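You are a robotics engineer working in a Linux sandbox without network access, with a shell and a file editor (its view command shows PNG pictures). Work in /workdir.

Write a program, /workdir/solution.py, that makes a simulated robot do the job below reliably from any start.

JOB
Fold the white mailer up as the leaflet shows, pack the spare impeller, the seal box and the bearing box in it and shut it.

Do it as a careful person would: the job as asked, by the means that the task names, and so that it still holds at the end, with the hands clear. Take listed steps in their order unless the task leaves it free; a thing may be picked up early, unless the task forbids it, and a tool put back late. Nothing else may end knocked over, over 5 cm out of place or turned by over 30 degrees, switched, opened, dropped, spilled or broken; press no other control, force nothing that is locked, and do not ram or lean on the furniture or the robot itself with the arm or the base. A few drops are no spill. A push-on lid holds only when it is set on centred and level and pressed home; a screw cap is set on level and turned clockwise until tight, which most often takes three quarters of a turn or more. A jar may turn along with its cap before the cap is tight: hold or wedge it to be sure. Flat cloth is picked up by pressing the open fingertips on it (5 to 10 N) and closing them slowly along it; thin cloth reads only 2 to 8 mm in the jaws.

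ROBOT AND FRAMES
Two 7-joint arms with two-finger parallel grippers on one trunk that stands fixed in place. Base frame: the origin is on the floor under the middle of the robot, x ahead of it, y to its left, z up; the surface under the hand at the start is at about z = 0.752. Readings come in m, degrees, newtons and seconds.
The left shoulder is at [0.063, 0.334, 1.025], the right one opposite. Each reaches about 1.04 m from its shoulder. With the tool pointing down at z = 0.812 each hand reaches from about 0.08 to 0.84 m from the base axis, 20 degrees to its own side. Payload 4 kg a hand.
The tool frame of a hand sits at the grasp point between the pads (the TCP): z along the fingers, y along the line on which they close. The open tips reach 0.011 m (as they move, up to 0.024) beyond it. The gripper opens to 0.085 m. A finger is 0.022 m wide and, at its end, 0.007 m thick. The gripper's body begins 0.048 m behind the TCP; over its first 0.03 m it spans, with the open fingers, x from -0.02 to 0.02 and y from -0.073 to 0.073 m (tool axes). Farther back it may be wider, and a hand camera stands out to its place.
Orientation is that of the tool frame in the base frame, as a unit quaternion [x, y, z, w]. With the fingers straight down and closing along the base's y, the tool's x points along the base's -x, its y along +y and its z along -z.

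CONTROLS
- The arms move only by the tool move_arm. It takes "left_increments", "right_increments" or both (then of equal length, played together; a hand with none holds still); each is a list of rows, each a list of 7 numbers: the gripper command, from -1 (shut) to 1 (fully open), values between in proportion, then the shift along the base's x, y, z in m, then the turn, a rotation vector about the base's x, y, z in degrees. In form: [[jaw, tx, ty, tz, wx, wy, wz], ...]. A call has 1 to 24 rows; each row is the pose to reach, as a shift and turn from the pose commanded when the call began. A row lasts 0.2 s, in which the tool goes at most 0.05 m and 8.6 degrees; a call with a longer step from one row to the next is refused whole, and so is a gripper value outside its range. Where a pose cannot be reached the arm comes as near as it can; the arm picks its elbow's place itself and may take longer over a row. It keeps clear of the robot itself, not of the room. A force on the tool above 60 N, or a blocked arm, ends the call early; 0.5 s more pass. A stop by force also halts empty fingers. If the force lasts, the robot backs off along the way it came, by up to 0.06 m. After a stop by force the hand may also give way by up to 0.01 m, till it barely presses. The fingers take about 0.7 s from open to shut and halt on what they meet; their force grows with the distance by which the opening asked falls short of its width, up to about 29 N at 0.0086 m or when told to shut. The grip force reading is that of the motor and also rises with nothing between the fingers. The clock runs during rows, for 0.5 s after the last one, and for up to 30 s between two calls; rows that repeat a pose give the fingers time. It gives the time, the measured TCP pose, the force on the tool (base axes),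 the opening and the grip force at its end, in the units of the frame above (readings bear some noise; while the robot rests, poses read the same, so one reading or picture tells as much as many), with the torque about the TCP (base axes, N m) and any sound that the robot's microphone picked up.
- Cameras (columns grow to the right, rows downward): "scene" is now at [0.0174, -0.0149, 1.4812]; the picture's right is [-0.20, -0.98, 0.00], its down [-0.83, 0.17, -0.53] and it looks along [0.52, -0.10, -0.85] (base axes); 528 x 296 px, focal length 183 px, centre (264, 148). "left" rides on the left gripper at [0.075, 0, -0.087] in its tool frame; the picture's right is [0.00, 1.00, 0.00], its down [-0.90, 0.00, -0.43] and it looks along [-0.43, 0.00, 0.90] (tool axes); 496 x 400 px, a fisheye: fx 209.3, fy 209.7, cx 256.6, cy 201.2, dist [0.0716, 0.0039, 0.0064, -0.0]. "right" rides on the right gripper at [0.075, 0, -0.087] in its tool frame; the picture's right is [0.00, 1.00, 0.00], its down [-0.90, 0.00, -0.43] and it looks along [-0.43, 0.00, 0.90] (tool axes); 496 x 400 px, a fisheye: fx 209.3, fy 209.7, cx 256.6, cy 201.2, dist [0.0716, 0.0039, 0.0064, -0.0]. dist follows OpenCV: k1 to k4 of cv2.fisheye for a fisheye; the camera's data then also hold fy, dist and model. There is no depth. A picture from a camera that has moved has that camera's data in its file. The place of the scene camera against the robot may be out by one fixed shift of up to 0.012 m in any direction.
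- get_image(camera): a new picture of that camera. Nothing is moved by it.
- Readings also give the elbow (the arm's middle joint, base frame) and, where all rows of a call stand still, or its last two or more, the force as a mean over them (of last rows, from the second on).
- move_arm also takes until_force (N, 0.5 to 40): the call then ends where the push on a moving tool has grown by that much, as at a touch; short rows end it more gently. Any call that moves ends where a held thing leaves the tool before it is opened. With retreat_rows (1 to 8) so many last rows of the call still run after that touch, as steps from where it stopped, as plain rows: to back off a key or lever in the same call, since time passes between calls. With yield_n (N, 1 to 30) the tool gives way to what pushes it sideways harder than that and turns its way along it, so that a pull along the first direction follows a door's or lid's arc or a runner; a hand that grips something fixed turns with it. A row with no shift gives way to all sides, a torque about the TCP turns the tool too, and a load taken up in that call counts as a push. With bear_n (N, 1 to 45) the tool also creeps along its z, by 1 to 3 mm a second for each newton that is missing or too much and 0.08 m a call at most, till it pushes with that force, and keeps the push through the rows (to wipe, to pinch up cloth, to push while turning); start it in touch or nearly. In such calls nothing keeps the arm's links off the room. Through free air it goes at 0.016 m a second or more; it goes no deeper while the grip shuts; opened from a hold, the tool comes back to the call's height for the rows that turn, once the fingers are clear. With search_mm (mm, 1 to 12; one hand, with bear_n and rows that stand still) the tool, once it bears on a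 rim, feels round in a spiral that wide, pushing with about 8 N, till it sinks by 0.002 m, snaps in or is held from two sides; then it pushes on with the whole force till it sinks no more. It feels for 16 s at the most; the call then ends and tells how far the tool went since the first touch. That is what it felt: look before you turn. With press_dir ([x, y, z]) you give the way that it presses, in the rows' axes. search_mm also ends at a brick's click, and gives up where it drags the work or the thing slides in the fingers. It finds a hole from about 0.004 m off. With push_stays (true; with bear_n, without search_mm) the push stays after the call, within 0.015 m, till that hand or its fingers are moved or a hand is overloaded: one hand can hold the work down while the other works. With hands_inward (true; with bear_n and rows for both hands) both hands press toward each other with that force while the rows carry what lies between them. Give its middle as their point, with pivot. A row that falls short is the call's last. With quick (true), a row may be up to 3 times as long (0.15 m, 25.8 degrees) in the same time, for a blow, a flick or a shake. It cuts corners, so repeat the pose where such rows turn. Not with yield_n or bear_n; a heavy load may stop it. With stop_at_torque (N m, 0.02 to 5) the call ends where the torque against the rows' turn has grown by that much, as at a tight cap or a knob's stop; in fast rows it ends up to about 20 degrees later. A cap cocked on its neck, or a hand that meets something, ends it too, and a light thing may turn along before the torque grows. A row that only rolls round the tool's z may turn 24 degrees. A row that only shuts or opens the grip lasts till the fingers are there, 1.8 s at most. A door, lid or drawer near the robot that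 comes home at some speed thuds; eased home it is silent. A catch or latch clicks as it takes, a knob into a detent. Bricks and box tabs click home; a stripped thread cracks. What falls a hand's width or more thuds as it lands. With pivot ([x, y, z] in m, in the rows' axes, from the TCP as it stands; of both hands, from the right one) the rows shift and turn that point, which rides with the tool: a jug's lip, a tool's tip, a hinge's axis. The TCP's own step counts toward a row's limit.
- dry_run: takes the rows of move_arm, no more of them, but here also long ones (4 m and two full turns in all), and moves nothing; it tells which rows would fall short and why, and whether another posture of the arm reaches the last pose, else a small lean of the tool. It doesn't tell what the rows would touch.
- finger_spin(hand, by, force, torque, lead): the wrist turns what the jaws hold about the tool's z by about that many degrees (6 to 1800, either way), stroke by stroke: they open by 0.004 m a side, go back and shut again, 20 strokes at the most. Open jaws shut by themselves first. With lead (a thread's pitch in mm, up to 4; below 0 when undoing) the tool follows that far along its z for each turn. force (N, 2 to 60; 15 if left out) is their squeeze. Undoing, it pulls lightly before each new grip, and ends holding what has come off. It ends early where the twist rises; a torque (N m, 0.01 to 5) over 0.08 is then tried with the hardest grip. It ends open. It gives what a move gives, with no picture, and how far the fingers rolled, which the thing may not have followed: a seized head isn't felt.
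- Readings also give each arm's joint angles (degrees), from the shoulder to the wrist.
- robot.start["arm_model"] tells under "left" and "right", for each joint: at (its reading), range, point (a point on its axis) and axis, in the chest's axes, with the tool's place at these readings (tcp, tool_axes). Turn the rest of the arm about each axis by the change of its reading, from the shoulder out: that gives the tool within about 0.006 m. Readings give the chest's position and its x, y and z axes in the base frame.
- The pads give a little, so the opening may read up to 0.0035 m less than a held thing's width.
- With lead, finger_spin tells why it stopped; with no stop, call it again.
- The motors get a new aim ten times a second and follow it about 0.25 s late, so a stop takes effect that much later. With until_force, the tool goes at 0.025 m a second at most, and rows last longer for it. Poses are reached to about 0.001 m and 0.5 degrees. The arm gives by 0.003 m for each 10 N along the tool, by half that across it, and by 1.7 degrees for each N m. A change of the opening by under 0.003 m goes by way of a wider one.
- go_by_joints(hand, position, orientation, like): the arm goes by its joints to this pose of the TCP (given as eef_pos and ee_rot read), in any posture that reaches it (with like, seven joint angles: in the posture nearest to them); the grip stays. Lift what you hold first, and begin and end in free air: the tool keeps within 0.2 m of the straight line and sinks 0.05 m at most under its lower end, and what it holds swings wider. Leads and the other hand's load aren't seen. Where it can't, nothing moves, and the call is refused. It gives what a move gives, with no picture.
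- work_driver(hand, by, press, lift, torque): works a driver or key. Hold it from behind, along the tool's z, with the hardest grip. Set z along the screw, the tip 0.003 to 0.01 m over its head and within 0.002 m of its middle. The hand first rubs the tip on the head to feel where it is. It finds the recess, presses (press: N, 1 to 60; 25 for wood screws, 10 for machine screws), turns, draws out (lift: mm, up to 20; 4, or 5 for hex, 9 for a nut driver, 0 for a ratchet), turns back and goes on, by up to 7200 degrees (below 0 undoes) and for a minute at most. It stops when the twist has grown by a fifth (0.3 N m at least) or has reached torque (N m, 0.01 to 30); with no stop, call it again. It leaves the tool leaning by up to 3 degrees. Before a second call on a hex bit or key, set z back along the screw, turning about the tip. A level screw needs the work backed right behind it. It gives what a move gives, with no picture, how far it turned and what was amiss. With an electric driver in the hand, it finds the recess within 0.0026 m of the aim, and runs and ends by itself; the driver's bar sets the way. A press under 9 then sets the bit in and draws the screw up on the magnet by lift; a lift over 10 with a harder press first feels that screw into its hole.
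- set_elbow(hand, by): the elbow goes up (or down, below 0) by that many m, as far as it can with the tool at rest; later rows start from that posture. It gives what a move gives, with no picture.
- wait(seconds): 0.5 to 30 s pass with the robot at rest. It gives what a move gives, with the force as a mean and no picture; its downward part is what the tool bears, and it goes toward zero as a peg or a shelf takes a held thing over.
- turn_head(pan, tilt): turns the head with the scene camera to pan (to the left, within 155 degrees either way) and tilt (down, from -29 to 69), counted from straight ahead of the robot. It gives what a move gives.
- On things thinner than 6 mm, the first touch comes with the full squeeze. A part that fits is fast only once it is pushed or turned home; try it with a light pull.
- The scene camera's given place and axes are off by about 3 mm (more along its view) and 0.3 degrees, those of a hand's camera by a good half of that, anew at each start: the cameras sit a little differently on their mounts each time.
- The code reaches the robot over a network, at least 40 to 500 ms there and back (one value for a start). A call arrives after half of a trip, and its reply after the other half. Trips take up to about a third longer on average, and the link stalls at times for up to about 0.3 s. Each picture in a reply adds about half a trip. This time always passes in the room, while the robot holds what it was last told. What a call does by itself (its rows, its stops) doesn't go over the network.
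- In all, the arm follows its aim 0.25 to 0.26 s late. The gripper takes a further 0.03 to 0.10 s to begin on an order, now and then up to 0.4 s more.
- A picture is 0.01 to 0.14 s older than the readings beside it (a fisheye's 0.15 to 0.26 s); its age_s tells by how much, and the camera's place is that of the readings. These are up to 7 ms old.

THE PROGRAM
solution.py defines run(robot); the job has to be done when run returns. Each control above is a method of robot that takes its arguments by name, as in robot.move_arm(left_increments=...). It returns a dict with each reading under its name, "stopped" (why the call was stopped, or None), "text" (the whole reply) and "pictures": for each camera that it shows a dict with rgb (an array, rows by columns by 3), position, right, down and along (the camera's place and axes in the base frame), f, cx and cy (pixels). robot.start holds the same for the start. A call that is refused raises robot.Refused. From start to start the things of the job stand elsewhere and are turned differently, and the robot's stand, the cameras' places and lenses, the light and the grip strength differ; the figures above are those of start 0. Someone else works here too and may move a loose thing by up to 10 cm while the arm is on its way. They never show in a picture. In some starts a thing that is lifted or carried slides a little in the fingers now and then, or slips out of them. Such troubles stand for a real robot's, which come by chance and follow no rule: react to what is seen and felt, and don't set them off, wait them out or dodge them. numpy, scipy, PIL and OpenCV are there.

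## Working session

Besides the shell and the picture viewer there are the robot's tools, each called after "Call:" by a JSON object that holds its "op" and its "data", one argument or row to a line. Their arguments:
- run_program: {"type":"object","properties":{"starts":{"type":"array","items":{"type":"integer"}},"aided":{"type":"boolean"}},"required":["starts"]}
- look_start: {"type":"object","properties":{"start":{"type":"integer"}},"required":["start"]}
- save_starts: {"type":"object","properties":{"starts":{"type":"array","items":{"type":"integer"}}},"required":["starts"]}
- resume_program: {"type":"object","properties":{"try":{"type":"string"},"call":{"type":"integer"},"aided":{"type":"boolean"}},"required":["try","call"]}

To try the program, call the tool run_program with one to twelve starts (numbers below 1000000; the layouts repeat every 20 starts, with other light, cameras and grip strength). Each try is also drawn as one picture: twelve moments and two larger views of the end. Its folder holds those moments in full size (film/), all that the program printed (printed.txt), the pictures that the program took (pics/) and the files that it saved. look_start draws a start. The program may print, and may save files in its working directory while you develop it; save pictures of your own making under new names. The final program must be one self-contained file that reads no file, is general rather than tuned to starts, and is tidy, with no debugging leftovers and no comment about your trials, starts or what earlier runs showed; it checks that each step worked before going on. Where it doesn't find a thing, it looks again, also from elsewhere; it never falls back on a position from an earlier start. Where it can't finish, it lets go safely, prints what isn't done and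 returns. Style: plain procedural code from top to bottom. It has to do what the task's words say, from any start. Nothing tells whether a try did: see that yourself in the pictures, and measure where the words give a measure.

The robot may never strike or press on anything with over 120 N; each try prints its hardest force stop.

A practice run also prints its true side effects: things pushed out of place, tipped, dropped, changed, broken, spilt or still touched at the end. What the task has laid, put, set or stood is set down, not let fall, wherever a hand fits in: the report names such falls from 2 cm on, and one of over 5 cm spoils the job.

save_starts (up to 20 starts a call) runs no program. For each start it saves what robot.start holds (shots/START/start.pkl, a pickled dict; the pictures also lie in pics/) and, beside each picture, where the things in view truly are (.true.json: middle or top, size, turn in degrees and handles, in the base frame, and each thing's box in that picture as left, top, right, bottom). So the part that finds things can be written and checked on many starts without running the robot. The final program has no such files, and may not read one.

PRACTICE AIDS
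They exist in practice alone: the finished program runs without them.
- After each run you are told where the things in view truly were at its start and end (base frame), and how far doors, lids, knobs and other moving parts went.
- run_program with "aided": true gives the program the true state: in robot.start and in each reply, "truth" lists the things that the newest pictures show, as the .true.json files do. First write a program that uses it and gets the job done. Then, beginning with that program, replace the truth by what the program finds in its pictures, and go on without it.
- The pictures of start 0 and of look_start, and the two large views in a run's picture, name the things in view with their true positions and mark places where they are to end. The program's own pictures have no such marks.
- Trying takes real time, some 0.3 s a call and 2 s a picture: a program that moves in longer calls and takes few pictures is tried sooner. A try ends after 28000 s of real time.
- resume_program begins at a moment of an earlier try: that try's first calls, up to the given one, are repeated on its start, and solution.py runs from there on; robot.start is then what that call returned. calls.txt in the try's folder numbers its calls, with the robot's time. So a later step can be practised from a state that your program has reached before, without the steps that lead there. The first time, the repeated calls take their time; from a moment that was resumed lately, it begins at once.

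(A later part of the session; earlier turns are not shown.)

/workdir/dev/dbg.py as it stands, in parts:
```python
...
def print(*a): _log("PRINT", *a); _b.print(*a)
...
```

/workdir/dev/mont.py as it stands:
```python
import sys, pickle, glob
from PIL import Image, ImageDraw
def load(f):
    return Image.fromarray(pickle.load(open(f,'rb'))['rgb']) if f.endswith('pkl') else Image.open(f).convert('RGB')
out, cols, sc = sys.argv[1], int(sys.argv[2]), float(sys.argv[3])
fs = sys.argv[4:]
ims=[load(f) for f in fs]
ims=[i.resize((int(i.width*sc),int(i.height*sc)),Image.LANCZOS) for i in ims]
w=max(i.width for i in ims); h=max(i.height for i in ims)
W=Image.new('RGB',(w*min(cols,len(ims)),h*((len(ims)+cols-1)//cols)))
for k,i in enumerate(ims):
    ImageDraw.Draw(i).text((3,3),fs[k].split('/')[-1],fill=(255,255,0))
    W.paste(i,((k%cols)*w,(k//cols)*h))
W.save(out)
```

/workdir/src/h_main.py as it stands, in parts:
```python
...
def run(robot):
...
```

View /tmp/inside.png

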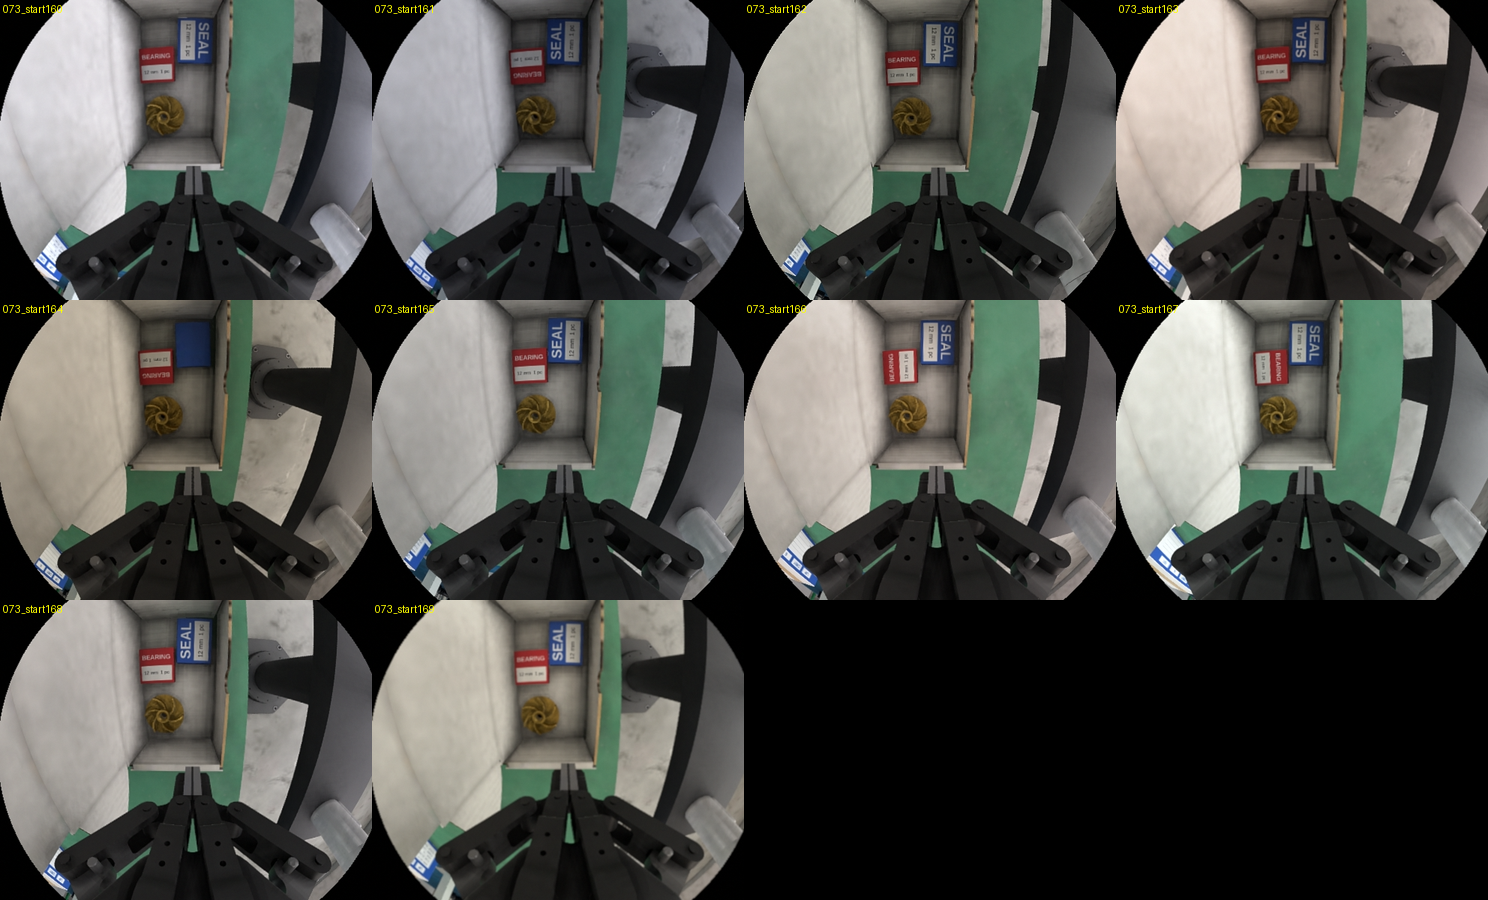

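View /tmp/ends.png

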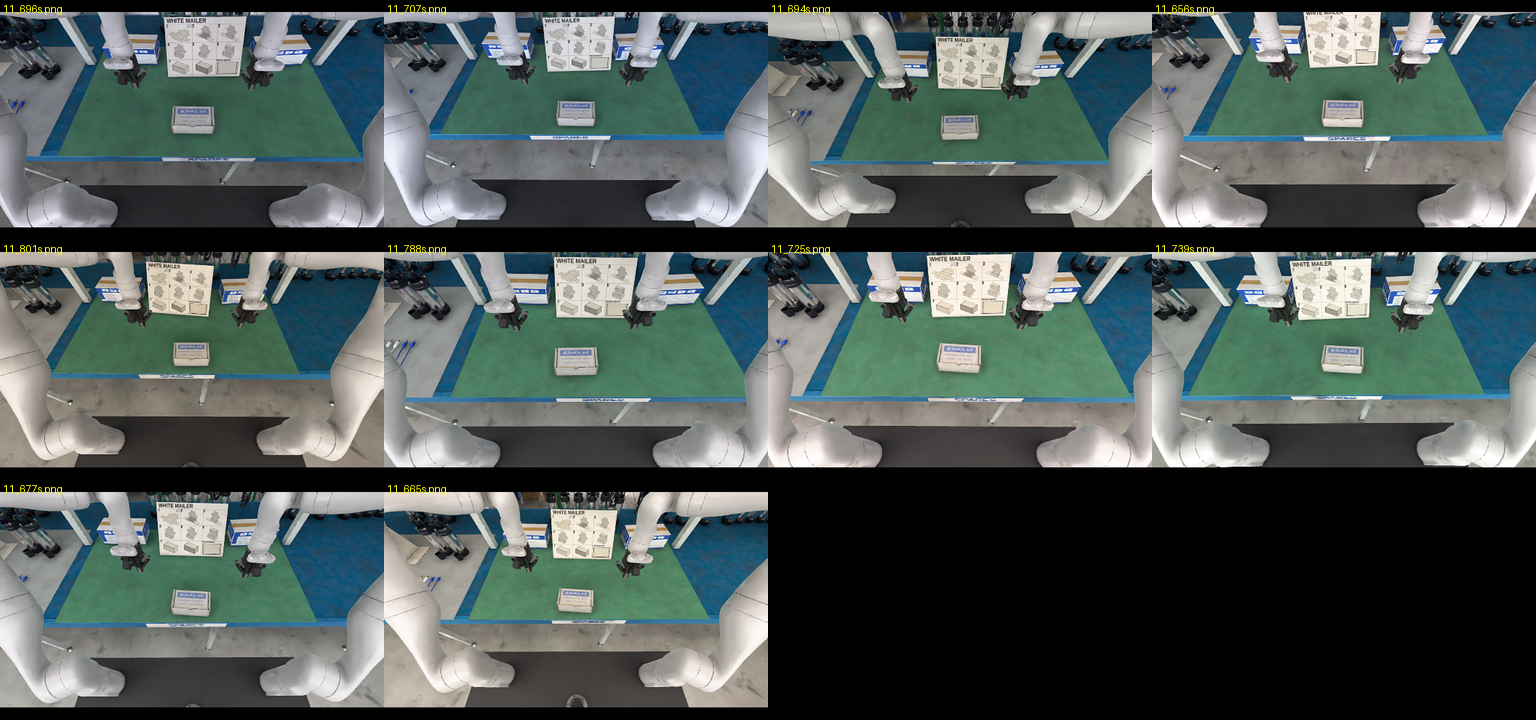

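```bash
cd /workdir && ls runs/073_start164/pics/*.png | wc -l; ls runs/073_start164/pics/*right*.png | tr '\n' ' ' | sed 's#runs/073_start164/pics/##g'; python3 dev/mont.py /tmp/m.png 6 0.55 $(ls runs/073_start164/pics/*right*.png | tail -26 | head -18)
```

```text
76
000_right.png 008_right.png 012_right.png 016_right.png 025_right.png 027_right.png 030_right.png 031_right.png 033_right.png 047_right.png 049_right.png 051_right.png 067_right.png 085_right.png 087_right.png 093_right.png 114_right.png 150_right.png 168_right.png 187_right.png 222_right.png 253_right.png 282_right.png 287_right.png 288_right.png 290_right.png 295_right.png 307_right.png 321_right.png 322_right.png 324_right.png 329_right.png 342_right.png 351_right.png 363_right.png 376_right.png 403_right.png 408_right.png 411_right.png 
```

View /tmp/m.png

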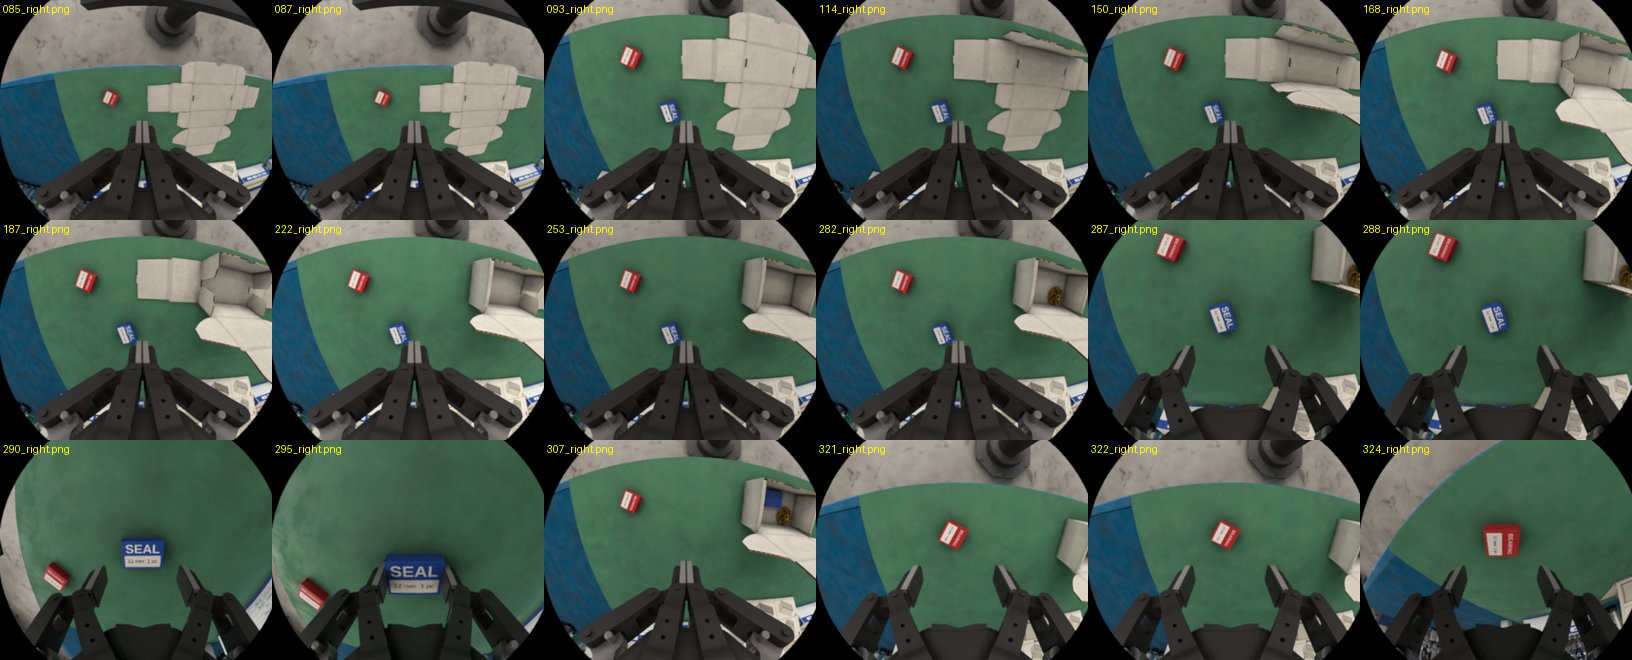

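```bash
cd /workdir && python3 - <<'EOF'
import glob,os,subprocess
out=[]
for r in ("072_start153","072_start158","073_start161","073_start166","073_start168"):
    L=[l.split() for l in open(f"runs/{r}/calls.txt")]
    L=[l for l in L if l and l[0].isdigit()]
    w=[i for i,l in enumerate(L) if l[3]=="wait" and float(l[1])-float(L[i-1][1])<8]
    pics=sorted(glob.glob(f"runs/{r}/pics/*.png"))
    for i in w:
        # pictures are numbered by position among the replies: count get_image calls before the wait
        g=[k for k,l in enumerate(L) if l[3]=="get_image"]
        n=sum(k<i for k in g)
        P=[p for p in pics if not os.path.basename(p).startswith("000_")]
        hand=P[n-1].split("_")[-1]
        after=[p for p in P[n:] if p.endswith(hand)][0]
        print(r,"wait at call",L[i][0],L[i][1],"s; calls since last picture:",i-g[n-1]-1,os.path.basename(P[n-1]),os.path.basename(after),len(P),len(g))
        for p,t in ((P[n-1],"before"),(after,"after")):
            q=f"/tmp/{r[-3:]}_{L[i][0]}_{t}.png"; subprocess.run(["cp",p,q]); out.append(q)
subprocess.run(["python3","dev/mont.py","/tmp/m.png","6","0.55"]+out)
EOF
```

```text
072_start153 wait at call 244 435.8 s; calls since last picture: 3 277_right.png 288_right.png 79 79
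072_start158 wait at call 227 492.1 s; calls since last picture: 4 261_left.png 272_left.png 91 91
073_start161 wait at call 60 75.2 s; calls since last picture: 4 065_right.png 081_right.png 93 93
073_start161 wait at call 295 491.0 s; calls since last picture: 4 328_right.png 341_right.png 93 93
073_start166 wait at call 312 545.2 s; calls since last picture: 3 347_right.png 359_right.png 89 89
073_start168 wait at call 46 59.9 s; calls since last picture: 4 048_right.png 064_right.png 80 80
```

View /tmp/m.png

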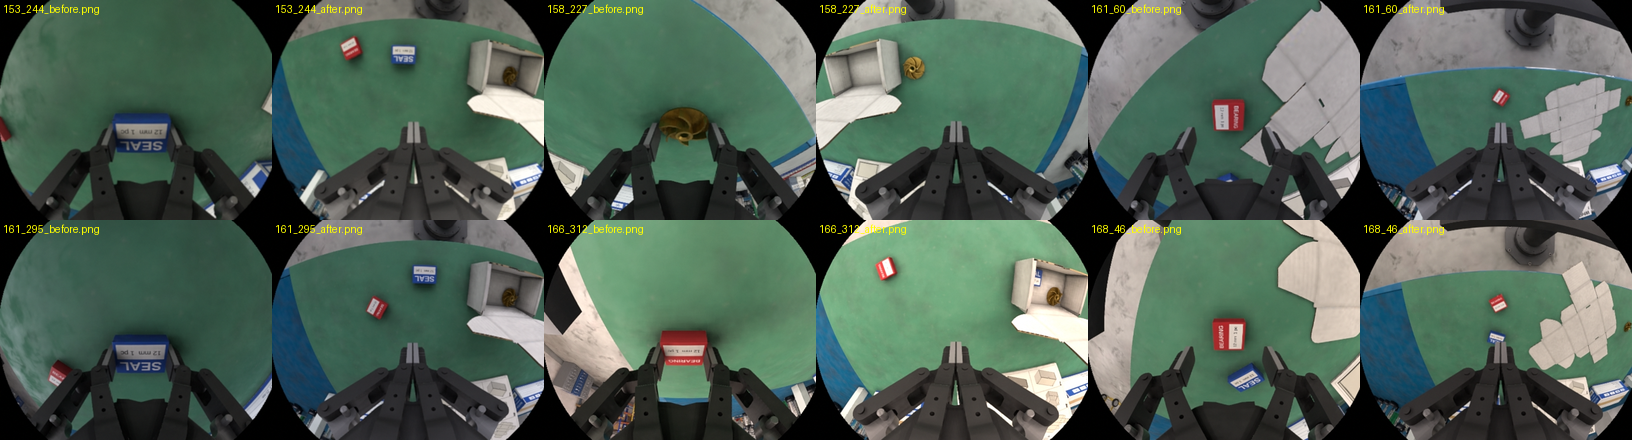

